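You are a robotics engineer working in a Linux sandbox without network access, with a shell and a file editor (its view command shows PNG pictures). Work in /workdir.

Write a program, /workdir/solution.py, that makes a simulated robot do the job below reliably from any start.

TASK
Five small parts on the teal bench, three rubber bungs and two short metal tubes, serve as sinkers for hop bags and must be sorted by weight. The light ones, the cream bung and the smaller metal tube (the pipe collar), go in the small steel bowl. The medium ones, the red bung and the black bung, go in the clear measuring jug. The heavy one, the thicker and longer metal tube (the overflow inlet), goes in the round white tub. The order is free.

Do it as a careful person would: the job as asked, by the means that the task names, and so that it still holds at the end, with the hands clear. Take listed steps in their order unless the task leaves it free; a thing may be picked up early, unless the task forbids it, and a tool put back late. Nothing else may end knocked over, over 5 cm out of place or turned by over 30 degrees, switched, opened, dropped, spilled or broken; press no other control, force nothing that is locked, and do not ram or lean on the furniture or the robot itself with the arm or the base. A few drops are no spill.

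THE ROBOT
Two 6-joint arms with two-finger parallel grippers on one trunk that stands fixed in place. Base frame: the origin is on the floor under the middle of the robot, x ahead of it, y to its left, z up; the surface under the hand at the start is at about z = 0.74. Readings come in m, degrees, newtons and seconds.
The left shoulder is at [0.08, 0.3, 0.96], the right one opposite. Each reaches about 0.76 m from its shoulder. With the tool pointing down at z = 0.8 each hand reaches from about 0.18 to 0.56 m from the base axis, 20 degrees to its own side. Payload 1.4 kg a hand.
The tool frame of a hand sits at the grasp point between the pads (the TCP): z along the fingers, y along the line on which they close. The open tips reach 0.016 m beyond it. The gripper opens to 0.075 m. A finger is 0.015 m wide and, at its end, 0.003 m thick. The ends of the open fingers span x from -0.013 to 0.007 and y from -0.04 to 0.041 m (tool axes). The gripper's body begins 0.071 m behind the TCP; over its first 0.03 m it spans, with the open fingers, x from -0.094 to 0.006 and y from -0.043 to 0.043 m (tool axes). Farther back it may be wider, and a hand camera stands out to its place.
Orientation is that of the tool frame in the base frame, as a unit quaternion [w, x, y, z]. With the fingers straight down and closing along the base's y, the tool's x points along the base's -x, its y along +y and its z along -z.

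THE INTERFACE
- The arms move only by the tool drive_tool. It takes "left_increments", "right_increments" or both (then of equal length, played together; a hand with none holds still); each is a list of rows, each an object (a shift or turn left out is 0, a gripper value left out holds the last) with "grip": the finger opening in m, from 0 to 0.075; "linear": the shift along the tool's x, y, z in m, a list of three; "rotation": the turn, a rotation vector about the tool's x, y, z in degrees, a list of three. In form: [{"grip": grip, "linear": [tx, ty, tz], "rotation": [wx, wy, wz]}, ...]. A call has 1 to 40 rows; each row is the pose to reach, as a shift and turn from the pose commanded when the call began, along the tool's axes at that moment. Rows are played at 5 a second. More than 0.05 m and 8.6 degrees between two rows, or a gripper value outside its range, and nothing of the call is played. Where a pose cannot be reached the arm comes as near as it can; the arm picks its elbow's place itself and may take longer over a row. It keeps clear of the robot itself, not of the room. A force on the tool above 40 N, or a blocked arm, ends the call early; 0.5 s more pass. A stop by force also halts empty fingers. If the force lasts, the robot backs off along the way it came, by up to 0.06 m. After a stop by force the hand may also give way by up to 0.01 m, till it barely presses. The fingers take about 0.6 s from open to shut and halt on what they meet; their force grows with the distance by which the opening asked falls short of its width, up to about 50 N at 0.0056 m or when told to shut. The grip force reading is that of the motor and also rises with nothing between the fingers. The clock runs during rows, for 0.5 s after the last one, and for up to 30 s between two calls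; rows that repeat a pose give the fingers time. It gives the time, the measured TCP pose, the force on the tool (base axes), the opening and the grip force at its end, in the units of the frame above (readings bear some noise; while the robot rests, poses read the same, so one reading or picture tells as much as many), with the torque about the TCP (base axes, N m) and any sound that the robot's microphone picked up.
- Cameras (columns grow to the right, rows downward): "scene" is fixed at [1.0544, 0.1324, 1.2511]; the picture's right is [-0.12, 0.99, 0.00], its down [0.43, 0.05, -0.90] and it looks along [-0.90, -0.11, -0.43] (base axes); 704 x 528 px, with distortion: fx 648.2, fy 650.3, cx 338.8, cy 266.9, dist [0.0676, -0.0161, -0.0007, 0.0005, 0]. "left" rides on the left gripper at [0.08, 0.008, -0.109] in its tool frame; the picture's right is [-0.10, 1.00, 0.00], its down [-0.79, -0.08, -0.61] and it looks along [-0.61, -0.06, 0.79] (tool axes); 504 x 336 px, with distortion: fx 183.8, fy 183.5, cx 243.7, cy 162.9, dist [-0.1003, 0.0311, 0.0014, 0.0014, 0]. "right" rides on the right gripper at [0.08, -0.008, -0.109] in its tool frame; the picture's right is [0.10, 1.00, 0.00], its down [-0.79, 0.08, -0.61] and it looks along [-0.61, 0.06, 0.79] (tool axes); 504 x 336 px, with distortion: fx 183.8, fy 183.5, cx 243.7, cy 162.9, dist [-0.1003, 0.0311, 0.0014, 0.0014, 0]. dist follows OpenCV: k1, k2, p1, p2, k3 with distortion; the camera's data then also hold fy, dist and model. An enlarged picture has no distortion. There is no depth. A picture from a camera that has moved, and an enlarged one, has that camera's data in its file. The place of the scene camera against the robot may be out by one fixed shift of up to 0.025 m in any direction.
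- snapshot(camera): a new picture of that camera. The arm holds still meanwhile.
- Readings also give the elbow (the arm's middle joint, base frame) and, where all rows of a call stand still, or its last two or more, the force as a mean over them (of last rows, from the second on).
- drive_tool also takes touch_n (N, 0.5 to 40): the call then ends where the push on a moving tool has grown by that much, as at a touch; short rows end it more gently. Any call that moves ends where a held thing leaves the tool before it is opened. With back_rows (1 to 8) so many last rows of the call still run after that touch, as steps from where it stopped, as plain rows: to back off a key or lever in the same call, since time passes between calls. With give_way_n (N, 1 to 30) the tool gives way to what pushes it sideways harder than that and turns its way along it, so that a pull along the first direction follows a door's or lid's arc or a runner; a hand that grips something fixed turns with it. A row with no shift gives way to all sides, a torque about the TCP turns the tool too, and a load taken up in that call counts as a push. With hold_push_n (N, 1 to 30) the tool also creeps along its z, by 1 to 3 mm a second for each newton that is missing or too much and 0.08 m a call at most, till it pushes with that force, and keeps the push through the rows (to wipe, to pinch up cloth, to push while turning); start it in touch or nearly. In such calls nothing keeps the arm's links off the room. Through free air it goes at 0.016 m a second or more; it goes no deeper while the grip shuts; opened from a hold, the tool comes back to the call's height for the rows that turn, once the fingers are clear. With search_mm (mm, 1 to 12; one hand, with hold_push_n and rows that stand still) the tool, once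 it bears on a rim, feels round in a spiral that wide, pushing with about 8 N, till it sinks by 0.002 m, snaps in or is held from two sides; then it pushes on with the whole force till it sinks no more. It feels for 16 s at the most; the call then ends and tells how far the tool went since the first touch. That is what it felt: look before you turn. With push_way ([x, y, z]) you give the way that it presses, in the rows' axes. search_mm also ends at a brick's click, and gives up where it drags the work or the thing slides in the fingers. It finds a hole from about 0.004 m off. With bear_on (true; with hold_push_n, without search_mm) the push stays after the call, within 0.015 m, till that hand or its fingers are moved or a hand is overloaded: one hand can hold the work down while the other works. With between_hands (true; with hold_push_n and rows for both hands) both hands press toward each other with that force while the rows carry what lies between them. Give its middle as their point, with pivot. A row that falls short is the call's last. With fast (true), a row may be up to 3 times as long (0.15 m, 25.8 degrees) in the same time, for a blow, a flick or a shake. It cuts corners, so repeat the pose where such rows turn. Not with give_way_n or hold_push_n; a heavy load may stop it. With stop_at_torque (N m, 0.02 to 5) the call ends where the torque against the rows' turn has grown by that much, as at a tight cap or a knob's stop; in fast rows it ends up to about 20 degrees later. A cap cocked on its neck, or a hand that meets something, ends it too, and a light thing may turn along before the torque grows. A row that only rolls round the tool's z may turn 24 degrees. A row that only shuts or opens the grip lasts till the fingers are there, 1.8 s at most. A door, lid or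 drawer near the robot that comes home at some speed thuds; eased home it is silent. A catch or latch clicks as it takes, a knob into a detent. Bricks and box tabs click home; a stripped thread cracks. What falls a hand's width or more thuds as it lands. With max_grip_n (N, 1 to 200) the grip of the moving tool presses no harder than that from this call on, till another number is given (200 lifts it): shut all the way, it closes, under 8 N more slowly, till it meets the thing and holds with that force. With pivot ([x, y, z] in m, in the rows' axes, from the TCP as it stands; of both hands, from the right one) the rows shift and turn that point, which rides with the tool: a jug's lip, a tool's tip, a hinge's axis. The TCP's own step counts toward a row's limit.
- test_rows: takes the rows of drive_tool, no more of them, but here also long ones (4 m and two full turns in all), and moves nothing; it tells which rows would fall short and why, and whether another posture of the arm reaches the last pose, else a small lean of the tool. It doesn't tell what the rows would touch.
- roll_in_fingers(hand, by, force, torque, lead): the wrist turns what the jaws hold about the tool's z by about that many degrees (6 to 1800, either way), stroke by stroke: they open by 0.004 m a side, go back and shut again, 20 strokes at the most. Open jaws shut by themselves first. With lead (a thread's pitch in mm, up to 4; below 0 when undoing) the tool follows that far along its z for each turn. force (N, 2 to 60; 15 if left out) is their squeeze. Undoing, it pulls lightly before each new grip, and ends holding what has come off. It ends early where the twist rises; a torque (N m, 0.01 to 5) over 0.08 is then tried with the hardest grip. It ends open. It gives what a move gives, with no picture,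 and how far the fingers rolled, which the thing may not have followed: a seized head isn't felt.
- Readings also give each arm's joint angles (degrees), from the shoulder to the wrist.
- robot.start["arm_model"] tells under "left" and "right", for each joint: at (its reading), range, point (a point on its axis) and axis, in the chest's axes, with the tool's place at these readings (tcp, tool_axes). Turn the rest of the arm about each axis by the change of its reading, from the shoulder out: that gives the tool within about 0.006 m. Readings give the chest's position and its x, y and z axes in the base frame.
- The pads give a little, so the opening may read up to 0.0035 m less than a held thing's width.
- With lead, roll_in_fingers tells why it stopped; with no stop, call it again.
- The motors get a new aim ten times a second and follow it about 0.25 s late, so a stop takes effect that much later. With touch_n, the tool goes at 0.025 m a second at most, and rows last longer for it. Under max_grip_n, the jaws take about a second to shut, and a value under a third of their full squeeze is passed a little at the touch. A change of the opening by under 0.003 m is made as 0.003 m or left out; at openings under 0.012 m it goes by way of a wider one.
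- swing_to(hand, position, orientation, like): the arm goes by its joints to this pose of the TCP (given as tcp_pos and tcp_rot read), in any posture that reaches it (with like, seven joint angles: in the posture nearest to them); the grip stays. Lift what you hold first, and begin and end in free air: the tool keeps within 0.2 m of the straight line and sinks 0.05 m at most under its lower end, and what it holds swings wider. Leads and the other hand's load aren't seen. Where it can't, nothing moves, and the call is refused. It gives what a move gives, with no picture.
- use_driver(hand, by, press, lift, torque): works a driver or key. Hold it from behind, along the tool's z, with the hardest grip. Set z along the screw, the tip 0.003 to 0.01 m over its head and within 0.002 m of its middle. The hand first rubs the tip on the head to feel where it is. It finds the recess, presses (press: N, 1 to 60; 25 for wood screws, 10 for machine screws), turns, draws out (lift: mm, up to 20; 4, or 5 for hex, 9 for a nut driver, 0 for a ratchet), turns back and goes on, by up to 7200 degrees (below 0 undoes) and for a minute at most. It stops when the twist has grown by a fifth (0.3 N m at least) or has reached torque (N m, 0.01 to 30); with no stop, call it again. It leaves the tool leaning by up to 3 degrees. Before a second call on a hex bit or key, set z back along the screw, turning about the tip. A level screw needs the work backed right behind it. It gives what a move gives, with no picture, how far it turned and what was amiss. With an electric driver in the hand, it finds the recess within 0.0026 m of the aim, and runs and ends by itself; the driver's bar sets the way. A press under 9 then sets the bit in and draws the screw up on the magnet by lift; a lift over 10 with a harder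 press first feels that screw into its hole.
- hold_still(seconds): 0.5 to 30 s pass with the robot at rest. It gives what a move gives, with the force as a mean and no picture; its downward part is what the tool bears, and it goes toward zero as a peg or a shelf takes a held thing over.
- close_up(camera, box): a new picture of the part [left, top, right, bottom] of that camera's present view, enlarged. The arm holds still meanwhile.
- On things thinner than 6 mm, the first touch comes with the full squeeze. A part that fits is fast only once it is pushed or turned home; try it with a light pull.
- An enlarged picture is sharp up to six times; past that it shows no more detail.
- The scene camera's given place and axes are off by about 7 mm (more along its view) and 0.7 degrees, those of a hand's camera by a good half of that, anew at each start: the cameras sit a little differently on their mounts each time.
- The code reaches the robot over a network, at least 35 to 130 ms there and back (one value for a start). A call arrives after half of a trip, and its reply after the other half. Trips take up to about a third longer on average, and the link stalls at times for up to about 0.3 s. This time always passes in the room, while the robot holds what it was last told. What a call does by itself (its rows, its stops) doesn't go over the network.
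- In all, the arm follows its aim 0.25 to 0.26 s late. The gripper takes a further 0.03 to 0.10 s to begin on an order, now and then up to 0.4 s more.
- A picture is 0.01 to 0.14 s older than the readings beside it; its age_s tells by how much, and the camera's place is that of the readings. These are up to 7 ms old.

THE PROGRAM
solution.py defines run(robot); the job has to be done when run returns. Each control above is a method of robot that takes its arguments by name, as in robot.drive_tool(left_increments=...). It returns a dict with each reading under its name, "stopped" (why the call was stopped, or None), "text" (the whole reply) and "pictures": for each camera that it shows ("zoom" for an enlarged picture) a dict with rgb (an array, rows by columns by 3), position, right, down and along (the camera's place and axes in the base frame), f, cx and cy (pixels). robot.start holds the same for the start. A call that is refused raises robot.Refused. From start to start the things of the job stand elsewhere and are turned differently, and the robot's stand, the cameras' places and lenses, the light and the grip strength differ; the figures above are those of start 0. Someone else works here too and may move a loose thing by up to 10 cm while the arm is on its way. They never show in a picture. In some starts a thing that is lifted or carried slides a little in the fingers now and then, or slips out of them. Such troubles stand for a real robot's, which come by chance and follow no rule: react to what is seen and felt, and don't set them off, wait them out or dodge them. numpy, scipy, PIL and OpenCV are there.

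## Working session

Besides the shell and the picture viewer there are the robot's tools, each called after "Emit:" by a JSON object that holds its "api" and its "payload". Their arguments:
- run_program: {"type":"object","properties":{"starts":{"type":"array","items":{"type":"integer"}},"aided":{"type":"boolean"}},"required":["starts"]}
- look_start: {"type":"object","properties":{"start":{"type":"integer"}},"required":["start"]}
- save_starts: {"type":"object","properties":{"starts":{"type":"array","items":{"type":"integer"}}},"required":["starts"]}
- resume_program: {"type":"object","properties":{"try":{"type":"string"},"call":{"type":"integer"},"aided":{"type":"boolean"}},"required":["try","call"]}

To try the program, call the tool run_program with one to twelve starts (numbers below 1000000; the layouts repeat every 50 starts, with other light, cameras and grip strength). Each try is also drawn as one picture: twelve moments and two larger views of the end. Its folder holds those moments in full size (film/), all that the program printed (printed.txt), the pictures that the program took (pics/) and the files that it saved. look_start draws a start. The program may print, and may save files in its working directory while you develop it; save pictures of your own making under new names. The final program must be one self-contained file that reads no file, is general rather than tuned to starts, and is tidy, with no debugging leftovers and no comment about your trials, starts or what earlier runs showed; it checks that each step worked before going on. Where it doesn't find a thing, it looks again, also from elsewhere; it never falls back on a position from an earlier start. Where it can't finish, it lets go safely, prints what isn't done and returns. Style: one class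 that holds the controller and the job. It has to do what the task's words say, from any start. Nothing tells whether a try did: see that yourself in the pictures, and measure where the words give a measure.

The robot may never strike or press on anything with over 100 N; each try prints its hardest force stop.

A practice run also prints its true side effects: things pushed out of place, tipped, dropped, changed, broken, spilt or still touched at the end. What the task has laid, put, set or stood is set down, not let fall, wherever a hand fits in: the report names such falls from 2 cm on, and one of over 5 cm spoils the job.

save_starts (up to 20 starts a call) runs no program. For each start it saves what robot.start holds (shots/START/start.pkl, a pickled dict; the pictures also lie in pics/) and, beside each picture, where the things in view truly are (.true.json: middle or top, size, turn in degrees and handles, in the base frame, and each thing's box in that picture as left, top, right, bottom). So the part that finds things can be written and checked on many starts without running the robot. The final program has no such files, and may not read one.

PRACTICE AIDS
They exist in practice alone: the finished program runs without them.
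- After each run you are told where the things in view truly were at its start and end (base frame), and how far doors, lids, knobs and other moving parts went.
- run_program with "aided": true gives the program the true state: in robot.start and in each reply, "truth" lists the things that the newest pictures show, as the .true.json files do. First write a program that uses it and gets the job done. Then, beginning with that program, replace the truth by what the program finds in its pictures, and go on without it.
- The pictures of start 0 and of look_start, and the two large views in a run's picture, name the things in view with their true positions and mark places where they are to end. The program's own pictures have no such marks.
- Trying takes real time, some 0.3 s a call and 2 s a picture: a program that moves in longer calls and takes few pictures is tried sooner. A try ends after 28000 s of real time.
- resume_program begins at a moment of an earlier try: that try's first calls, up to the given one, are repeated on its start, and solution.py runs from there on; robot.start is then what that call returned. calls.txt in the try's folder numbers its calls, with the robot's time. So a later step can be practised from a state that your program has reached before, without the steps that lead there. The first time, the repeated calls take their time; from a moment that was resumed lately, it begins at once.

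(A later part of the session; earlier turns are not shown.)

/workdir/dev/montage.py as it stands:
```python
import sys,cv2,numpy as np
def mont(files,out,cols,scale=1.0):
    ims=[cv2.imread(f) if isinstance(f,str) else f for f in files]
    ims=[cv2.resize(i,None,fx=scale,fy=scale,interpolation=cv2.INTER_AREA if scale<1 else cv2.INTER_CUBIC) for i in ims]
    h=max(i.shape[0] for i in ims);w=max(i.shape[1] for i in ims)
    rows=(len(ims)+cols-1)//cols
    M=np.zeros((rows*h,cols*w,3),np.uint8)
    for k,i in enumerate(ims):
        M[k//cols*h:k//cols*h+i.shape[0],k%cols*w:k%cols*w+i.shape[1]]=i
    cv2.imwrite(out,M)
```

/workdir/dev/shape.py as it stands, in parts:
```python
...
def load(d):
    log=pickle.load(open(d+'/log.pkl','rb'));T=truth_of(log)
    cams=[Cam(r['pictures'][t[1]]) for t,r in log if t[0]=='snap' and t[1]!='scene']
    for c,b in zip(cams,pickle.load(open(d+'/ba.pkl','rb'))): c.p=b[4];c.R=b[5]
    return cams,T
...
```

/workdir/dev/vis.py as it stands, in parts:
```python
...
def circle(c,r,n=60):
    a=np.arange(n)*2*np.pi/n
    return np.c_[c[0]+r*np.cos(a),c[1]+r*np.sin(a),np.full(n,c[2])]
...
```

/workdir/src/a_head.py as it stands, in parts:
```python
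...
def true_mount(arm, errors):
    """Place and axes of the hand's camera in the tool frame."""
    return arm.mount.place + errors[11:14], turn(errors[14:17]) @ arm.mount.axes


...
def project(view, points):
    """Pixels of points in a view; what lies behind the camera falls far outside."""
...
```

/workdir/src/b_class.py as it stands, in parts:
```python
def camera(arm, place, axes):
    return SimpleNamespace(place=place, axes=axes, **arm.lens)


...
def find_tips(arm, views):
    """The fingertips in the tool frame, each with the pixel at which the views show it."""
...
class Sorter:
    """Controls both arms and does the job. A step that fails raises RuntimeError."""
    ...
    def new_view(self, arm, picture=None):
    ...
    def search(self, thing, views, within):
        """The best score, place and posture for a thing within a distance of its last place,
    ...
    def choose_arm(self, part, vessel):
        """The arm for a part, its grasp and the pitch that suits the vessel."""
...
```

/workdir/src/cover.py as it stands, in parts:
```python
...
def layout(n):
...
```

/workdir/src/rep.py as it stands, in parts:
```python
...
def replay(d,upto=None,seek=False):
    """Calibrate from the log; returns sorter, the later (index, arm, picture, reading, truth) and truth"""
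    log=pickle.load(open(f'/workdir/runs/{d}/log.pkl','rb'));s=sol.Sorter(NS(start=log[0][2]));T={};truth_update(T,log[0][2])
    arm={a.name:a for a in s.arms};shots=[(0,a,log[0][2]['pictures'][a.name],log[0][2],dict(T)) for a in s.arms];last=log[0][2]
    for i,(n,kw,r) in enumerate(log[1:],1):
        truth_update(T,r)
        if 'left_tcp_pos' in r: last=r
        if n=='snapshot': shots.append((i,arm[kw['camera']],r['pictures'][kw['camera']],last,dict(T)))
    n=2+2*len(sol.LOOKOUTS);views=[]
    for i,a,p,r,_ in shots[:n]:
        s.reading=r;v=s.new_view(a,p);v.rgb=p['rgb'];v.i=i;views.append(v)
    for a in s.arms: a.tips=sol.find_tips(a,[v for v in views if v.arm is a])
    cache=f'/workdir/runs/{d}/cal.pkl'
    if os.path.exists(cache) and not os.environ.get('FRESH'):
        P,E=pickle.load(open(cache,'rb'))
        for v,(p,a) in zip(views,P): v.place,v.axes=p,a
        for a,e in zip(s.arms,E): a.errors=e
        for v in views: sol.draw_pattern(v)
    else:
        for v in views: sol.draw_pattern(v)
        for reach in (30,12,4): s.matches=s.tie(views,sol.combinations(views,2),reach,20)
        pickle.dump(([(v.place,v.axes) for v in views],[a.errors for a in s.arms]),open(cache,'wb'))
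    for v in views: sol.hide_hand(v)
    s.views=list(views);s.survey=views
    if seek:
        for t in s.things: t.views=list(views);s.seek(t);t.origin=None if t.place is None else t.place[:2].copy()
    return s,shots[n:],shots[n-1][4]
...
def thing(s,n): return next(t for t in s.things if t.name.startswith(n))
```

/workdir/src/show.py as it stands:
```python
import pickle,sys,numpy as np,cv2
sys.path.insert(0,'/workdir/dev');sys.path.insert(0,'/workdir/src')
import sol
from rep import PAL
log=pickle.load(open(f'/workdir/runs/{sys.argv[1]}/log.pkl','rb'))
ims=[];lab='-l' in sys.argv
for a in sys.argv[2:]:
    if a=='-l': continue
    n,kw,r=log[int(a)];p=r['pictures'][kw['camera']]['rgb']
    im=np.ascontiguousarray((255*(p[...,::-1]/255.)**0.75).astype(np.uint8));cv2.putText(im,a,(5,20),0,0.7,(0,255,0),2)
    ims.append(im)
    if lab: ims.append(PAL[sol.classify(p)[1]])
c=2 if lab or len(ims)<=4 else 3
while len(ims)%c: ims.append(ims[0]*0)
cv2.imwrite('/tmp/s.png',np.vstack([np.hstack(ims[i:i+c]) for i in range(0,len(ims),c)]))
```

```bash
cd /workdir/src; export OMP_NUM_THREADS=1 OPENBLAS_NUM_THREADS=1; cat > t1.py <<'E'
from cover import *
s=layout(1);p=thing(s,'black');p.place=np.array([.497,-.006,0])
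print(s.choose_arm(p,s.jug)[1:])
E
python t1.py; cat > ev_events.sh <<'E'
#!/bin/bash
# brief events of runs
for d in "$@"; do echo "--- $d"; grep -E "!!|SOUND|STOPPED|FREE|test_rows|Traceback" $d/trace.txt | cut -c1-150 | head -${N:-12}; python /workdir/src/moves.py $d; done
E
chmod +x ev_events.sh; cat > moves.py <<'E'
import sys,re,numpy as np
L=open(sys.argv[1]+'/trace.txt').read().split('\n')
for k,l in enumerate(L):
    m=re.search(r'truth (.*?) (\[.*?\]) -> (\[.*?\])',l)
    if m:
        a,b=np.array(eval(m[2])),np.array(eval(m[3]));d=np.linalg.norm(a-b)
        rel=any('grip 0.0' in x and '0.000 ->' not in x and x[:5]==l[:5] for x in L[k:k+5])
        if (d>0.006 and not rel) or (rel and a[2]-b[2]>0.019 and 'red' not in m[1] and 'black' not in m[1]) or (d>0.003 and m[1] in('steel bowl','measuring jug','white tub')): print(l[:130])
    m=re.search(r'in hand (.*?) \[(.*?)\]',l)
    if m and np.linalg.norm([float(x) for x in m[2].split()])>6: print(l[:130])
    m=re.search(r'descend off \[(.*?)\]',l)
    if m and np.linalg.norm([float(x) for x in m[1].split()][:3])>3.5: print(l[:130])
E
```

```text
(namespace(pose=array([  0.498,  -0.007,   0.762, -45.   ,  50.   ]), hover=array([  0.498,  -0.007,   0.926, -45.   ,  50.   ]), opening=np.float64(0.07236443966187531), cost=np.float64(3.9778371184348322)), 15)
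```

Emit:
{"api": "run_program", "payload": {"starts": [1,4,5,7,17,20,24,26], "aided": true}}

```text
start 1: the program ran to its end; ended at 317 s after 292 calls; force stops 0; side effects: none; picture: runs/012_start1/film.png
truly, at the start (base frame, m): pipe collar middle [0.41, 0.17, 0.749], turned -90.0 degrees; weighing bowl middle [0.515, 0.28, 0.763], turned -92.0 degrees; rubber bung middle [0.354, 0.027, 0.754], turned 31.0 degrees; rubber bung middle [0.323, -0.137, 0.754], turned -56.0 degrees; measuring jug middle [0.586, -0.045, 0.812], turned 67.0 degrees; rubber bung middle [0.421, -0.066, 0.754], turned 79.0 degrees; overflow inlet middle [0.4, -0.24, 0.753], turned -90.0 degrees; grist tub middle [0.538, -0.355, 0.783], turned 99.0 degrees; middle bench drawer middle [0.45, -0.29, 0.628], slid to 0.0 (shut 0.0, open 0.34); left bench drawer middle [0.45, 0.16, 0.628], slid to 0.0 (shut 0.0, open 0.34); yeast glass middle [0.695, -0.41, 0.79], turned -90.0 degrees; lid middle [0.725, -0.21, 0.829], turned -83.0 degrees; hop jar middle [0.725, -0.21, 0.786], turned -83.0 degrees; teaspoon middle [0.57, -0.57, 0.747], turned -85.0 degrees; kitchen scale tare button middle [0.814, -0.225, 0.759], slid to -0.0 (shut 0.0, open 0.002)
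truly, at the end (base frame, m): pipe collar middle [0.514, 0.297, 0.756], turned -89.0 degrees; weighing bowl middle [0.515, 0.28, 0.763], turned -91.0 degrees; rubber bung middle [0.514, 0.266, 0.761], turned 76.0 degrees; measuring jug middle [0.59, -0.042, 0.812], turned 68.0 degrees; overflow inlet middle [0.539, -0.357, 0.757], turned -90.0 degrees; grist tub middle [0.538, -0.355, 0.783], turned 99.0 degrees; middle bench drawer middle [0.45, -0.29, 0.628], slid to 0.0 (shut 0.0, open 0.34); teaspoon middle [0.57, -0.57, 0.747], turned -85.0 degrees
truly, parts that move: middle bench drawer slides from 0 (shut) to 340 (open) mm: 0 at the start, 0 to 0 on the way, 0 at the end; left bench drawer slides from 0 (shut) to 340 (open) mm: 0 at the start, 0 to 0 on the way, 0 at the end; kitchen scale tare button slides from 0 (shut) to 2 (open) mm: -0 at the start, -0 to -0 on the way, -0 at the end
calls 293 clock 316.6 cpu 48

start 4: the program ran to its end; ended at 313 s after 273 calls; force stops 0; side effects: none; picture: runs/012_start4/film.png
truly, at the start (base frame, m): pipe collar middle [0.36, 0.22, 0.749], turned -90.0 degrees; weighing bowl middle [0.438, 0.339, 0.763], turned 39.0 degrees; rubber bung middle [0.429, 0.101, 0.754], turned 155.0 degrees; rubber bung middle [0.24, -0.131, 0.754], turned -109.0 degrees; measuring jug middle [0.565, 0.057, 0.812], turned -101.0 degrees; rubber bung middle [0.244, -0.001, 0.754], turned 13.0 degrees; overflow inlet middle [0.35, -0.19, 0.753], turned -90.0 degrees; grist tub middle [0.473, -0.309, 0.783], turned 93.0 degrees; yeast glass middle [0.645, -0.36, 0.79], turned -90.0 degrees; teaspoon middle [0.52, -0.52, 0.747], turned -85.0 degrees; lid middle [0.675, -0.16, 0.829], turned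 -83.0 degrees; hop jar middle [0.675, -0.16, 0.786], turned -83.0 degrees; grain scoop middle [0.715, 0.08, 0.761], turned -87.0 degrees; kitchen scale tare button middle [0.764, -0.175, 0.759], slid to -0.0 (shut 0.0, open 0.002); lid middle [0.6, -0.69, 0.859], turned -102.0 degrees; grain bowl middle [0.829, 0.351, 0.79], turned -75.0 degrees
truly, at the end (base frame, m): pipe collar middle [0.439, 0.349, 0.756], turned -105.0 degrees; weighing bowl middle [0.438, 0.339, 0.763], turned 39.0 degrees; rubber bung middle [0.436, 0.324, 0.761], turned -175.0 degrees; rubber bung middle [0.59, 0.06, 0.786], turned -64.0 degrees; measuring jug middle [0.569, 0.055, 0.812], turned -102.0 degrees; overflow inlet middle [0.474, -0.311, 0.757], turned -90.0 degrees; grist tub middle [0.473, -0.309, 0.783], turned 93.0 degrees; teaspoon middle [0.52, -0.52, 0.747], turned -85.0 degrees; yeast glass middle [0.645, -0.36, 0.79], turned -90.0 degrees; lid middle [0.6, -0.69, 0.859], turned -102.0 degrees
truly, parts that move: kitchen scale tare button slides from 0 (shut) to 2 (open) mm: -0 at the start, -0 to -0 on the way, -0 at the end
calls 274 clock 313.1 cpu 56

start 5: the program ran to its end; ended at 313 s after 286 calls; force stops 0; side effects: none; picture: runs/012_start5/film.png
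truly, at the start (base frame, m): pipe collar middle [0.41, 0.17, 0.749], turned -90.0 degrees; weighing bowl middle [0.587, 0.228, 0.763], turned 162.0 degrees; rubber bung middle [0.409, 0.043, 0.754], turned 159.0 degrees; rubber bung middle [0.318, -0.156, 0.754], turned 177.0 degrees; measuring jug middle [0.583, -0.077, 0.812], turned 8.0 degrees; rubber bung middle [0.434, -0.122, 0.754], turned 48.0 degrees; overflow inlet middle [0.4, -0.24, 0.753], turned -90.0 degrees; grist tub middle [0.546, -0.284, 0.783], turned 104.0 degrees; yeast glass middle [0.695, -0.41, 0.79], turned -90.0 degrees; lid middle [0.725, -0.21, 0.829], turned -83.0 degrees; hop jar middle [0.725, -0.21, 0.786], turned -83.0 degrees; teaspoon middle [0.57, -0.57, 0.747], turned -85.0 degrees; crown cap middle [0.74, -0.54, 0.743], turned -90.0 degrees; kitchen scale tare button middle [0.814, -0.225, 0.759], slid to -0.0 (shut 0.0, open 0.002)
truly, at the end (base frame, m): pipe collar middle [0.583, 0.236, 0.756], turned 92.0 degrees; weighing bowl middle [0.587, 0.228, 0.763], turned 163.0 degrees; rubber bung middle [0.586, 0.212, 0.761], turned 174.0 degrees; measuring jug middle [0.585, -0.076, 0.812], turned 8.0 degrees; overflow inlet middle [0.547, -0.285, 0.757], turned -90.0 degrees; grist tub middle [0.546, -0.284, 0.783], turned 104.0 degrees; middle bench drawer middle [0.45, -0.29, 0.628], slid to 0.0 (shut 0.0, open 0.34); teaspoon middle [0.57, -0.57, 0.747], turned -85.0 degrees
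truly, parts that move: kitchen scale tare button slides from 0 (shut) to 2 (open) mm: -0 at the start, -0 to -0 on the way, -0 at the end; middle bench drawer slides from 0 (shut) to 340 (open) mm: 0 at the start, 0 to 0 on the way, 0 at the end; left bench drawer slides from 0 (shut) to 340 (open) mm: 0 at the start, 0 to 0 on the way, 0 at the end
calls 287 clock 313.2 cpu 50

start 7: the program ran to its end; ended at 362 s after 314 calls; force stops 0; side effects: none; picture: runs/012_start7/film.png
truly, at the start (base frame, m): pipe collar middle [0.41, 0.22, 0.749], turned -90.0 degrees; weighing bowl middle [0.635, 0.288, 0.763], turned 156.0 degrees; rubber bung middle [0.354, 0.178, 0.754], turned -170.0 degrees; rubber bung middle [0.312, -0.071, 0.754], turned -84.0 degrees; measuring jug middle [0.592, 0.022, 0.812], turned -63.0 degrees; rubber bung middle [0.34, 0.091, 0.754], turned -6.0 degrees; overflow inlet middle [0.4, -0.19, 0.753], turned -90.0 degrees; grist tub middle [0.561, -0.217, 0.783], turned -95.0 degrees; yeast glass middle [0.695, -0.36, 0.79], turned -90.0 degrees; teaspoon middle [0.57, -0.52, 0.747], turned -85.0 degrees; lid middle [0.725, -0.16, 0.829], turned -83.0 degrees; hop jar middle [0.725, -0.16, 0.786], turned -83.0 degrees
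truly, at the end (base frame, m): pipe collar middle [0.626, 0.272, 0.756], turned -106.0 degrees; weighing bowl middle [0.634, 0.287, 0.763], turned 156.0 degrees; rubber bung middle [0.632, 0.3, 0.761], turned 179.0 degrees; measuring jug middle [0.595, 0.02, 0.812], turned -64.0 degrees; overflow inlet middle [0.549, -0.222, 0.757], turned -74.0 degrees; grist tub middle [0.561, -0.217, 0.783], turned -95.0 degrees; teaspoon middle [0.57, -0.52, 0.747], turned -85.0 degrees; middle bench drawer middle [0.45, -0.24, 0.628], slid to 0.0 (shut 0.0, open 0.34)
truly, parts that move: middle bench drawer slides from 0 (shut) to 340 (open) mm: 0 at the start, 0 to 0 on the way, 0 at the end; left bench drawer slides from 0 (shut) to 340 (open) mm: 0 at the start, 0 to 0 on the way, 0 at the end; kitchen scale tare button slides from 0 (shut) to 2 (open) mm: -0 at the start, -0 to -0 on the way, -0 at the end
Setback: the fingers missed the cream bung.
calls 315 clock 361.7 cpu 53

start 17: the program ran to its end; ended at 354 s after 346 calls; force stops 0; side effects: none; picture: runs/012_start17/film.png
truly, at the start (base frame, m): pipe collar middle [0.41, 0.27, 0.749], turned -90.0 degrees; weighing bowl middle [0.623, 0.373, 0.763], turned -155.0 degrees; rubber bung middle [0.318, 0.152, 0.754], turned 92.0 degrees; rubber bung middle [0.343, -0.076, 0.754], turned -4.0 degrees; measuring jug middle [0.597, 0.062, 0.812], turned 71.0 degrees; rubber bung middle [0.299, 0.031, 0.754], turned 143.0 degrees; overflow inlet middle [0.4, -0.14, 0.753], turned -90.0 degrees; grist tub middle [0.551, -0.192, 0.783], turned -80.0 degrees; teaspoon middle [0.57, -0.47, 0.747], turned -85.0 degrees; yeast glass middle [0.695, -0.31, 0.79], turned -90.0 degrees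; lid middle [0.725, -0.11, 0.829], turned -83.0 degrees; hop jar middle [0.725, -0.11, 0.786], turned -83.0 degrees; crown cap middle [0.74, -0.5, 0.743], turned -90.0 degrees; lid middle [0.65, -0.64, 0.859], turned -102.0 degrees; grain scoop middle [0.765, 0.13, 0.761], turned -87.0 degrees; malt jar middle [0.65, -0.64, 0.801], turned -102.0 degrees
truly, at the end (base frame, m): pipe collar middle [0.613, 0.386, 0.756], turned -59.0 degrees; weighing bowl middle [0.623, 0.373, 0.763], turned -155.0 degrees; rubber bung middle [0.622, 0.358, 0.761], turned 136.0 degrees; measuring jug middle [0.599, 0.06, 0.812], turned 71.0 degrees; overflow inlet middle [0.551, -0.191, 0.757], turned -74.0 degrees; grist tub middle [0.551, -0.192, 0.783], turned -80.0 degrees; teaspoon middle [0.57, -0.47, 0.747], turned -85.0 degrees; right bench drawer middle [0.45, -0.64, 0.628], slid to 0.0 (shut 0.0, open 0.34); middle bench drawer middle [0.45, -0.19, 0.628], slid to 0.0 (shut 0.0, open 0.34)
truly, parts that move: middle bench drawer slides from 0 (shut) to 340 (open) mm: 0 at the start, 0 to 0 on the way, 0 at the end; left bench drawer slides from 0 (shut) to 340 (open) mm: 0 at the start, 0 to 0 on the way, 0 at the end; kitchen scale tare button slides from 0 (shut) to 2 (open) mm: -0 at the start, -0 to -0 on the way, -0 at the end; right bench drawer slides from 0 (shut) to 340 (open) mm: 0 at the start, 0 to 0 on the way, 0 at the end
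calls 347 clock 354.0 cpu 46

start 20: the program ran to its end; ended at 303 s after 274 calls; force stops 0; side effects: none; picture: runs/012_start20/film.png
truly, at the start (base frame, m): pipe collar middle [0.41, 0.22, 0.749], turned -90.0 degrees; weighing bowl middle [0.576, 0.36, 0.763], turned -15.0 degrees; rubber bung middle [0.355, 0.094, 0.754], turned 21.0 degrees; rubber bung middle [0.292, -0.06, 0.754], turned 58.0 degrees; measuring jug middle [0.579, 0.057, 0.812], turned 111.0 degrees; rubber bung middle [0.367, -0.039, 0.754], turned -127.0 degrees; overflow inlet middle [0.4, -0.19, 0.753], turned -90.0 degrees; grist tub middle [0.555, -0.228, 0.783], turned 88.0 degrees; yeast glass middle [0.695, -0.36, 0.79], turned -90.0 degrees; teaspoon middle [0.57, -0.52, 0.747], turned -85.0 degrees; lid middle [0.725, -0.16, 0.829], turned -83.0 degrees; hop jar middle [0.725, -0.16, 0.786], turned -83.0 degrees; grain scoop middle [0.765, 0.08, 0.761], turned -87.0 degrees
truly, at the end (base frame, m): pipe collar middle [0.571, 0.378, 0.756], turned -81.0 degrees; weighing bowl middle [0.576, 0.36, 0.763], turned -15.0 degrees; rubber bung middle [0.575, 0.346, 0.761], turned 51.0 degrees; measuring jug middle [0.581, 0.055, 0.812], turned 111.0 degrees; overflow inlet middle [0.558, -0.228, 0.757], turned -75.0 degrees; grist tub middle [0.555, -0.228, 0.783], turned 88.0 degrees; teaspoon middle [0.57, -0.52, 0.747], turned -85.0 degrees; middle bench drawer middle [0.45, -0.24, 0.628], slid to 0.0 (shut 0.0, open 0.34)
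truly, parts that move: middle bench drawer slides from 0 (shut) to 340 (open) mm: 0 at the start, 0 to 0 on the way, 0 at the end; left bench drawer slides from 0 (shut) to 340 (open) mm: 0 at the start, 0 to 0 on the way, 0 at the end; kitchen scale tare button slides from 0 (shut) to 2 (open) mm: -0 at the start, -0 to -0 on the way, -0 at the end
calls 275 clock 303.0 cpu 48

start 24: the program ran to its end; ended at 311 s after 285 calls; force stops 0; side effects: none; picture: runs/012_start24/film.png
truly, at the start (base frame, m): pipe collar middle [0.41, 0.22, 0.749], turned -90.0 degrees; weighing bowl middle [0.583, 0.182, 0.763], turned -106.0 degrees; rubber bung middle [0.401, 0.128, 0.754], turned -129.0 degrees; rubber bung middle [0.387, -0.03, 0.754], turned -114.0 degrees; measuring jug middle [0.618, 0.014, 0.812], turned 4.0 degrees; rubber bung middle [0.48, 0.006, 0.754], turned 104.0 degrees; overflow inlet middle [0.4, -0.19, 0.753], turned -90.0 degrees; grist tub middle [0.555, -0.17, 0.783], turned 82.0 degrees; yeast glass middle [0.695, -0.36, 0.79], turned -90.0 degrees; teaspoon middle [0.57, -0.52, 0.747], turned -85.0 degrees; lid middle [0.725, -0.16, 0.829], turned -83.0 degrees; hop jar middle [0.725, -0.16, 0.786], turned -83.0 degrees; crown cap middle [0.74, -0.49, 0.743], turned -90.0 degrees; crown cap middle [0.74, -0.55, 0.743], turned -90.0 degrees; grain scoop middle [0.765, 0.08, 0.761], turned -87.0 degrees
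truly, at the end (base frame, m): pipe collar middle [0.582, 0.199, 0.756], turned -92.0 degrees; weighing bowl middle [0.583, 0.182, 0.763], turned -106.0 degrees; rubber bung middle [0.58, 0.169, 0.761], turned -114.0 degrees; measuring jug middle [0.622, 0.011, 0.812], turned 4.0 degrees; overflow inlet middle [0.551, -0.173, 0.757], turned -75.0 degrees; grist tub middle [0.555, -0.17, 0.783], turned 81.0 degrees; teaspoon middle [0.57, -0.52, 0.747], turned -85.0 degrees; middle bench drawer middle [0.45, -0.24, 0.628], slid to 0.0 (shut 0.0, open 0.34)
truly, parts that move: middle bench drawer slides from 0 (shut) to 340 (open) mm: 0 at the start, 0 to 0 on the way, 0 at the end; left bench drawer slides from 0 (shut) to 340 (open) mm: 0 at the start, 0 to 0 on the way, 0 at the end
calls 286 clock 310.6 cpu 49

start 26: the program ran to its end; ended at 321 s after 273 calls; force stops 0; side effects: none; picture: runs/012_start26/film.png
truly, at the start (base frame, m): pipe collar middle [0.41, 0.22, 0.749], turned -90.0 degrees; weighing bowl middle [0.638, 0.359, 0.763], turned 172.0 degrees; rubber bung middle [0.419, 0.093, 0.754], turned -104.0 degrees; rubber bung middle [0.436, -0.115, 0.754], turned -176.0 degrees; measuring jug middle [0.61, 0.033, 0.812], turned 15.0 degrees; rubber bung middle [0.402, 0.008, 0.754], turned 26.0 degrees; overflow inlet middle [0.4, -0.19, 0.753], turned -90.0 degrees; grist tub middle [0.543, -0.242, 0.783], turned -167.0 degrees; yeast glass middle [0.695, -0.36, 0.79], turned -90.0 degrees; teaspoon middle [0.57, -0.52, 0.747], turned -85.0 degrees; lid middle [0.725, -0.16, 0.829], turned -83.0 degrees; hop jar middle [0.725, -0.16, 0.786], turned -83.0 degrees; grain scoop middle [0.765, 0.08, 0.761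], turned -87.0 degrees
truly, at the end (base frame, m): pipe collar middle [0.631, 0.375, 0.756], turned -78.0 degrees; weighing bowl middle [0.638, 0.359, 0.763], turned 172.0 degrees; rubber bung middle [0.638, 0.345, 0.761], turned -75.0 degrees; measuring jug middle [0.612, 0.032, 0.812], turned 15.0 degrees; overflow inlet middle [0.544, -0.243, 0.757], turned -90.0 degrees; grist tub middle [0.543, -0.242, 0.783], turned -167.0 degrees; teaspoon middle [0.57, -0.52, 0.747], turned -85.0 degrees; middle bench drawer middle [0.45, -0.24, 0.628], slid to 0.0 (shut 0.0, open 0.34)
truly, parts that move: middle bench drawer slides from 0 (shut) to 340 (open) mm: 0 at the start, 0 to 0 on the way, 0 at the end; left bench drawer slides from 0 (shut) to 340 (open) mm: 0 at the start, 0 to 0 on the way, 0 at the end; kitchen scale tare button slides from 0 (shut) to 2 (open) mm: -0 at the start, -0 to -0 on the way, -0 at the end
calls 274 clock 320.9 cpu 48
```

```bash
cd /workdir/runs; ../src/ev_events.sh 012_start*
```

```text
--- 012_start1
[210 t= 238.6]    SOUND: ['heard: thud']
[210 t= 238.6]       truth measuring jug [0.586, -0.045, 0.812] -> [0.59, -0.042, 0.812] 68.0 0
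--- 012_start17
[255 t= 270.0] look l [  0.601   0.04    0.955 -29.917  49.753] stray 0.0mm 0.00 FREE | white*-0,-2 steel.+0,-0 measu*+1,-1 red.-1,+0 (0.3s)
[275 t= 286.6]    SOUND: ['heard: thud']
[277 t= 288.0] look l [  0.604   0.04    0.919 -29.946  49.122] stray 0.0mm 0.00 FREE | white*-0,-3 steel.+0,-0 measu*+0,+0 red.-1,+0 (0.3s)
[318 t= 326.4] look l [  0.597   0.042   0.962 -30.135  50.697] stray 0.0mm 0.00 FREE | white*+0,-4 steel.+0,-0 measu*+2,-1 (0.3s)
[343 t= 347.0] look l [  0.601   0.043   0.921 -29.732  49.189] stray 0.0mm 0.00 FREE | white*+0,-5 steel.+0,-0 measu*+1,+0 (0.3s)
--- 012_start20
[213 t= 238.4] look l [  0.598   0.032   0.966 -30.055  55.487] stray 0.0mm 0.00 FREE | white*+3,-3 steel.+4,+2 measu*+3,-0 red.+2,-1 (0.3s)
[224 t= 248.0] look l [  0.601   0.036   0.875 -29.867  54.761] stray 0.7mm 0.16 FREE | white.+3,-3 steel.+4,+2 measu.+3,-0 red.+2,-1 (0.2s)
[227 t= 251.4]    SOUND: ['heard: thud']
[229 t= 252.9] look l [  0.602   0.037   0.92  -29.73   54.65 ] stray 0.0mm 0.00 FREE | white*+2,-3 steel.+4,+2 measu.+2,+1 red.+2,-1 (0.2s)
[255 t= 281.5] look l [  0.584   0.04    0.964 -30.335  50.796] stray 0.0mm 0.00 FREE | white*+2,-3 steel.+4,+2 measu*+3,+1 (0.2s)
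[271 t= 296.1] look l [  0.591   0.042   0.918 -29.994  48.973] stray 0.6mm 0.16 FREE | white*+3,-4 steel.+4,+2 measu*+4,+1 (0.3s)
[130 t= 151.2]       truth pipe collar [0.565, 0.381, 0.775] -> [0.571, 0.378, 0.756] -81.0 90
--- 012_start24
[223 t= 247.6] look l [  0.609   0.006   0.965 -29.761  56.043] stray 0.0mm 0.00 FREE | white.+1,-4 steel.+1,+0 measu*+2,-1 red.+0,-1 (0.2s)
[234 t= 256.9] look l [  0.614   0.007   0.879 -29.938  54.795] stray 0.0mm 0.00 FREE | white.+1,-4 steel.+1,+0 measu.+2,-1 red.+0,-1 (0.2s)
[237 t= 260.3]    SOUND: ['heard: thud']
[239 t= 261.7] look l [  0.614   0.008   0.918 -29.961  54.172] stray 0.0mm 0.00 FREE | white.+1,-4 steel.+1,+0 measu.-1,+1 red.+0,-1 (0.2s)
[266 t= 289.3] look l [  0.61    0.002   0.962 -29.987  55.575] stray 0.0mm 0.00 FREE | white.+1,-4 steel.+1,+0 measu*+0,-1 (0.2s)
[277 t= 298.6] look l [  0.616   0.004   0.878 -29.846  54.98 ] stray 0.0mm 0.00 FREE | white.+1,-4 steel.+1,+0 measu.+0,-1 (0.2s)
[282 t= 303.4] look l [  0.615   0.005   0.917 -29.918  53.908] stray 0.0mm 0.00 FREE | white.+1,-4 steel.+1,+0 measu.-1,+0 (0.2s)
[237 t= 260.3]       truth measuring jug [0.618, 0.014, 0.812] -> [0.621, 0.012, 0.812] 4.0 0
--- 012_start26
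[198 t= 239.7] look l [  0.602   0.025   0.965 -30.471  51.017] stray 0.0mm 0.00 FREE | white*+2,-3 steel.+1,+2 measu.+3,-1 red.+2,-1 (0.2s)
[211 t= 252.4]    SOUND: ['heard: thud']
[215 t= 255.2] look l [  0.603   0.026   0.919 -29.888  48.894] stray 0.8mm 0.21 FREE | white*+2,-4 steel.+1,+2 measu.+2,+1 red.+2,-1 (0.3s)
[122 t= 154.3]       truth pipe collar [0.627, 0.38, 0.775] -> [0.631, 0.375, 0.756] -78.0 90
--- 012_start4
[224 t= 258.2]    SOUND: ['heard: thud']
[232 t= 267.3]    test_rows: left hand would fall short: row 11, 12, 13, 14, 15, 16 (row 11: the arm would meet the robot's body; short by 0.015 m and
[134 t= 163.2]       truth pipe collar [0.438, 0.367, 0.775] -> [0.439, 0.349, 0.756] -105.0 90
[224 t= 258.2]       truth measuring jug [0.565, 0.057, 0.812] -> [0.568, 0.055, 0.812] -102.0 0
--- 012_start5
[230 t= 255.3]    SOUND: ['heard: thud']
--- 012_start7
[ 80 t=  99.1] !! sort RuntimeError('the fingers missed the cream bung')
[251 t= 290.4] look l [  0.591   0.031   0.959 -29.528  50.313] stray 0.0mm 0.00 FREE | white*+1,-1 steel.+2,-0 measu.+1,-0 red.+2,-0 (0.3s)
[264 t= 302.9]    SOUND: ['heard: thud']
[266 t= 304.4] look l [  0.593   0.032   0.925 -29.814  49.554] stray 0.3mm 0.06 FREE | white*+1,-1 steel.+2,-0 measu? red.+2,-0 (0.3s)
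[295 t= 339.1] look l [  0.592   0.026   0.957 -30.247  49.72 ] stray 0.0mm 0.00 FREE | white*+2,-1 steel.+2,-0 measu.+3,-1 (0.2s)
[311 t= 354.7] look l [  0.597   0.029   0.92  -30.082  49.066] stray 0.0mm 0.00 FREE | white*+4,-4 steel.+2,-0 measu*+3,-1 (0.2s)
[ 72 t=  89.3]       truth cream bung [0.354, 0.178, 0.754] -> [0.385, 0.124, 0.754] -180.0 0
[ 73 t=  90.3]       truth cream bung [0.385, 0.124, 0.754] -> [0.399, 0.099, 0.754] 180.0 0
[168 t= 200.1]       truth pipe collar [0.619, 0.266, 0.775] -> [0.626, 0.272, 0.756] -106.0 90
[264 t= 302.9]       truth measuring jug [0.592, 0.022, 0.812] -> [0.595, 0.02, 0.812] -64.0 0
```

View /workdir/runs/012_start7/film.png

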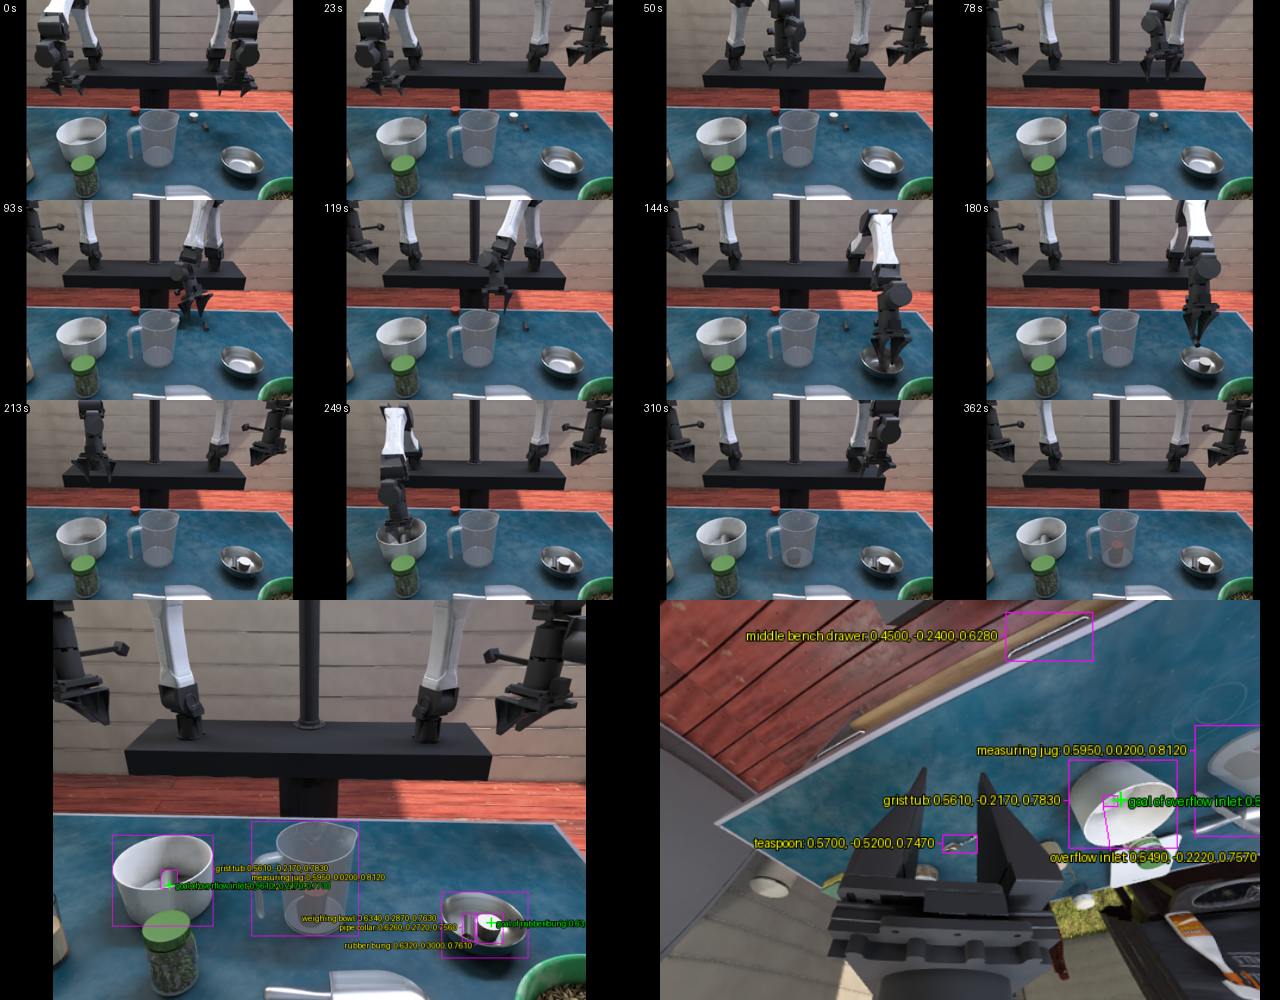

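```bash
cd /workdir/runs; sed -n '/\[ 6[0-9] /,/\[ 88 /p' 012_start7/trace.txt | cut -c1-200 | head -30; sed -n '/\[25[01] /,/\[270 /p' 012_start7/trace.txt | cut -c1-200 | head -20; cd ../src; python - <<'E'
import pickle
log=pickle.load(open('/workdir/runs/012_start7/log.pkl','rb'))
print([i for i,l in enumerate(log) if l[0]=='snapshot'])
E
```

```text
[ 65 t=  82.1] look l [ 0.353  0.177  0.932 14.341 29.587] stray 1.3mm 0.19 tied | white.+2,-1 steel*-0,-2 measu*+1,-0 black*+1,+1 red.+2,+1 cream*+2,+1 overf.+1,+1 pipe*+2,+1 (0.7s)
[ 66 t=  82.1] plan_grasp [ 0.356  0.179  0.762 30.    38.   ] hover 0.821 open 0.062 cost 0.6 (0.2s)
[ 67 t=  84.6] grip 0.062 -> 0.0622 0.1N (0.0s)
[ 70 t=  87.3] look l [ 0.359  0.177  0.824 29.931 37.865] stray 1.1mm 0.17 tied | white.+2,-1 steel.-0,-2 measu.+1,-0 black*+1,+1 red.+2,+1 cream*+2,+0 overf.+1,+1 pipe*+2,+1 (0.5s)
[ 71 t=  87.3] plan_grasp [ 0.357  0.179  0.762 30.    38.   ] hover 0.821 open 0.062 cost 1.4 (0.2s)
[ 72 t=  89.3]       truth cream bung [0.354, 0.178, 0.754] -> [0.385, 0.124, 0.754] -180.0 0
[ 73 t=  90.3]       truth cream bung [0.385, 0.124, 0.754] -> [0.399, 0.099, 0.754] 180.0 0
[ 76 t=  93.3] descend off [ 0.1  0.3  1.2 -0.1  0.4] F [-0.4, -1.3, 1.6] elbow 136.7 (0.0s)
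[ 77 t=  93.3] look l [ 0.357  0.179  0.763 29.934 38.377] stray 0.8mm 0.13 tied | white.+2,-1 steel.-0,-2 measu.+1,-0 black*+1,+1 red.+2,+1 cream.-43,+79 overf.+1,+1 pipe.+2,+1 (0.3s)
[ 78 t=  93.3] plan_grasp [ 0.357  0.179  0.762 30.    38.   ] hover 0.821 open 0.062 cost 1.3 (0.2s)
[ 79 t=  97.5] grip 0.000 -> 0.0008 0.0N (0.0s)
[ 80 t=  99.1] grip 0.062 -> 0.0624 0.1N (0.0s)
[ 80 t=  99.1] !! sort RuntimeError('the fingers missed the cream bung')
[ 81 t= 101.0] recover ok (0.3s)
[ 85 t= 106.4] search cream bung views 1 within 0.12 score 0.83 [0.401 0.097 0.   ] upright (0.1s)
[ 85 t= 106.4] look l [ 0.358  0.299  0.953 -0.3    0.493] stray 0.8mm 0.20 tied | white*+1,-1 steel*-1,-2 measu*+1,-0 black*+1,+1 red*+2,+1 cream*+2,-2 overf*+2,+1 pipe*+2,+0 (0.9s)
[ 85 t= 106.4] choose_arm === cream bung [0.401 0.097 0.   ] upright left pitch 40.0 (0.6s)
[ 86 t= 109.3] grip 0.075 -> 0.075 0.0N (0.0s)
[ 89 t= 112.5] look l [ 0.403  0.099  0.933 -0.001 37.955] stray 0.6mm 0.15 tied | white*+1,-1 steel*-1,-1 measu*+1,-0 black.+1,+1 red.+2,+1 cream*+2,-1 overf*+2,+1 pipe*+2,+0 (0.5s)
[ 90 t= 112.5] plan_grasp [ 0.401  0.098  0.762  0.    38.   ] hover 0.821 open 0.062 cost 0.4 (0.2s)
[ 91 t= 114.8] grip 0.062 -> 0.0619 0.0N (0.0s)
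[ 94 t= 117.0] look l [ 0.404  0.097  0.82  -0.178 38.219] stray 0.7mm 0.12 tied | white.+1,-1 steel.-1,-1 measu.+1,-0 black*+2,+1 red.+2,+1 cream*+2,-1 overf.+2,+1 pipe*+2,+0 (0.5s)
[ 95 t= 117.0] plan_grasp [ 0.401  0.098  0.762  0.    38.   ] hover 0.821 open 0.062 cost 0.4 (0.2s)
[100 t= 122.9] descend off [ 0.4 -1.3  0.4 -0.   0. ] F [1.0, 1.0, 3.0] elbow 125.3 (0.0s)
[101 t= 122.9] look l [ 0.402  0.097  0.763 -0.016 38.037] stray 0.7mm 0.10 tied | white.+1,-1 steel.-1,-1 measu.+1,-0 black*+2,+0 red.+2,+1 cream.+2,-1 overf.+2,+1 pipe.+2,+0 (0.3s)
[102 t= 122.9] plan_grasp [ 0.401  0.098  0.762  0.    38.   ] hover 0.821 open 0.062 cost 0.4 (0.2s)
[103 t= 126.0]       truth cream bung [0.399, 0.099, 0.754] -> [0.399, 0.097, 0.754] 179.0 0
[103 t= 126.0] grip 0.000 -> 0.0313 26.8N (0.0s)
[104 t= 127.8]       in hand cream bung [ 2.  1. -2.] w 0.0313 [0.392, 0.102, 0.81] 2
[105 t= 127.8] look l [ 0.396  0.101  0.818  0.043 37.047] stray 1.0mm 0.17 tied | white.+1,-1 steel.-1,-1 measu.+1,-0 black*+2,+0 red.+2,+1 overf.+2,+1 pipe*+3,+0 (0.4s)
[251 t= 290.4] look l [  0.591   0.031   0.959 -29.528  50.313] stray 0.0mm 0.00 FREE | white*+1,-1 steel.+2,-0 measu.+1,-0 red.+2,-0 (0.3s)
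[252 t= 290.4] plan_release [  0.593   0.031   0.877 -30.     50.   ] hover 0.950 open 0.057 cost 87.7 (0.5s)
[260 t= 299.3] descend off [ 0.6 -0.2 -0.1  0.1  0.1] F [0.1, -0.2, 1.3] elbow 75.2 (0.1s)
[261 t= 299.3] look l [  0.593   0.031   0.876 -29.847  50.078] stray 1.3mm 0.24 tied | white.+1,-1 steel.+2,-0 measu*+1,-0 red.+2,-0 (0.3s)
[262 t= 299.3] plan_release [  0.593   0.031   0.877 -30.     50.   ] hover 0.950 open 0.057 cost 87.8 (0.5s)
[263 t= 301.4] grip 0.000 -> 0.0422 25.5N (0.0s)
[264 t= 302.9]       truth measuring jug [0.592, 0.022, 0.812] -> [0.595, 0.02, 0.812] -64.0 0
[264 t= 302.9]       truth black bung [0.595, 0.03, 0.869] -> [0.609, 0.022, 0.758] -5.0 0
[264 t= 302.9]    SOUND: ['heard: thud']
[264 t= 302.9] grip 0.057 -> 0.0573 0.0N (0.0s)
[266 t= 304.4] search measuring jug views 1 within 0.12 score 0.32 [0.591 0.032 0.   ] upright (0.0s)
[266 t= 304.4] look l [  0.593   0.032   0.925 -29.814  49.554] stray 0.3mm 0.06 FREE | white*+1,-1 steel.+2,-0 measu? red.+2,-0 (0.3s)
[270 t= 309.8] search measuring jug views 2 within 0.12 score 0.53 [0.592 0.032 0.   ] upright (0.1s)
[3, 6, 9, 12, 15, 18, 23, 26, 29, 32, 34, 36, 38, 42, 44, 46, 48, 52, 58, 60, 62, 64, 70, 77, 85, 89, 94, 101, 105, 110, 119, 124, 129, 134, 141, 145, 149, 151, 165, 170, 176, 181, 189, 193, 197, 210, 212, 217, 224, 228, 236, 240, 244, 246, 248, 250, 261, 266, 270, 274, 279, 287, 291, 295, 306, 311]
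```

```bash
cd /workdir/src; python show.py 012_start7 250 261 266 -l
```

```text
(no output)
```

View /tmp/s.png

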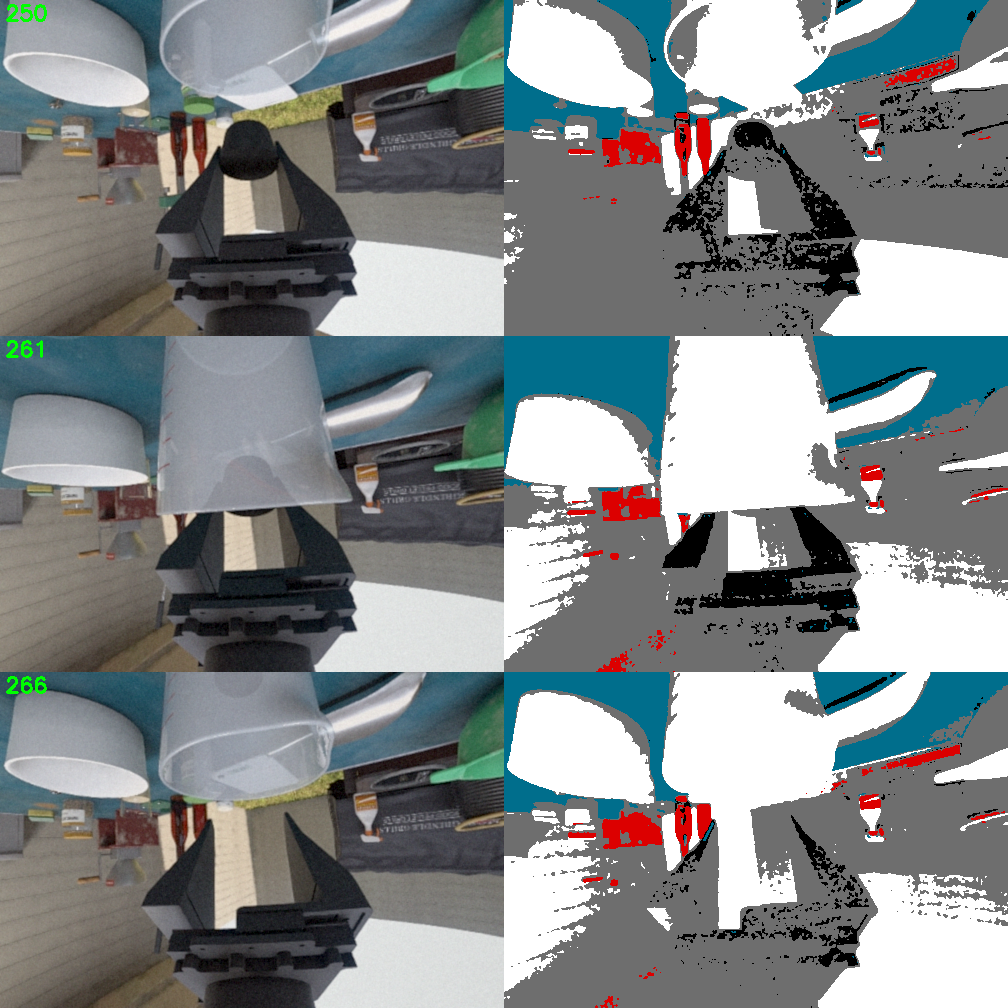

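```bash
cd /workdir/src; export OMP_NUM_THREADS=1 OPENBLAS_NUM_THREADS=1; cat > tips.py <<'E'
from rep import *
import glob
ims=[]
for d in sys.argv[1:]:
    log=pickle.load(open(f'{d}/log.pkl','rb'));s=sol.Sorter(NS(start=log[0][2]))
    for a in s.arms:
        pics=[log[0][2]['pictures'][a.name]]+[r['pictures'][a.name] for n,kw,r in log if n=='snapshot' and kw['camera']==a.name][:6]
        V=[s.new_view(a,p) for p in pics]
        tips=sol.find_tips(a,V);own=sol.camera(a,*sol.true_mount(a,a.errors))
        print(d[-10:],a.name,[ (px-sol.project(own,t)).round(1) for t,px in tips])
        teal=np.percentile([v.teal for v in V],75,axis=0)
        c=sol.project(own,np.array([0.004,0,0.0155])).astype(int)
        im=np.clip(128+teal*300,0,255).astype(np.uint8)[c[1]-20:c[1]+20,c[0]-70:c[0]+70]
        im=cv2.cvtColor(cv2.resize(im,None,fx=2.5,fy=2.5),cv2.COLOR_GRAY2BGR)
        for t,px in tips: cv2.circle(im,tuple(((px-c+[70.5,20.5])*2.5).astype(int)),2,(0,0,255),-1)
        cv2.putText(im,d[-7:],(130,90),0,0.4,(0,255,0));ims.append(im)
mont(ims,'/tmp/s.png',4)
E
python tips.py ../runs/012* ../runs/011_start[023] ../runs/009_start[289]
```

```text
012_start1 left [array([-3. ,  0.5]), array([-2.9,  0.2])]
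012_start1 right [array([-3. , -3.8]), array([ 6.2, -3. ])]
12_start17 left [array([ 0.8, -1. ]), array([-4.6, -1.2])]
12_start17 right [array([-5.6, -3.2]), array([-5.4, -3. ])]
12_start20 left [array([ 2.4, -6.2]), array([ 4.6, -6.5])]
12_start20 right [array([ -2.2, -10.8])]
12_start24 left [array([-4. ,  3.8]), array([-2.,  4.])]
12_start24 right [array([-1.2,  0.2]), array([-3.8, -0.8])]
12_start26 left [array([ 1.1, -0.8]), array([ 7.4, -0.8])]
12_start26 right [array([-3.6,  4.5]), array([-4.9,  4.2])]
012_start4 left [array([0.2, 1. ]), array([3., 0.])]
012_start4 right [array([-6.4,  1.5]), array([7. , 2.8])]
012_start5 left [array([-0.8,  2.8]), array([1. , 2.8])]
012_start5 right [array([-1. , -0.2]), array([ 0.5, -0.2])]
012_start7 left [array([4.1, 1.5]), array([4.9, 1.8])]
012_start7 right [array([1.9, 0. ])]
011_start0 left [array([-0.9,  0. ]), array([-2.2,  0.5])]
011_start0 right [array([-2.9,  0. ]), array([10.6, -4.5])]
011_start2 left [array([-1.1,  6.5])]
011_start2 right [array([-4.1, -7. ]), array([-5.4, -5.5])]
011_start3 left [array([5.6, 2.5]), array([3.9, 4. ])]
011_start3 right [array([1., 0.]), array([ 0.8, -0.8])]
009_start2 left [array([-1. ,  6.2])]
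009_start2 right [array([-4., -7.]), array([-5.1, -5.5])]
009_start8 left [array([3.9, 2.5]), array([2.8, 2. ])]
009_start8 right [array([2.9, 4. ]), array([4.9, 1.2])]
009_start9 left [array([ 0.1, -0.5]), array([ 2.9, -0.8])]
009_start9 right [array([-8.4,  0.5]), array([-5.8, -0.2])]
```

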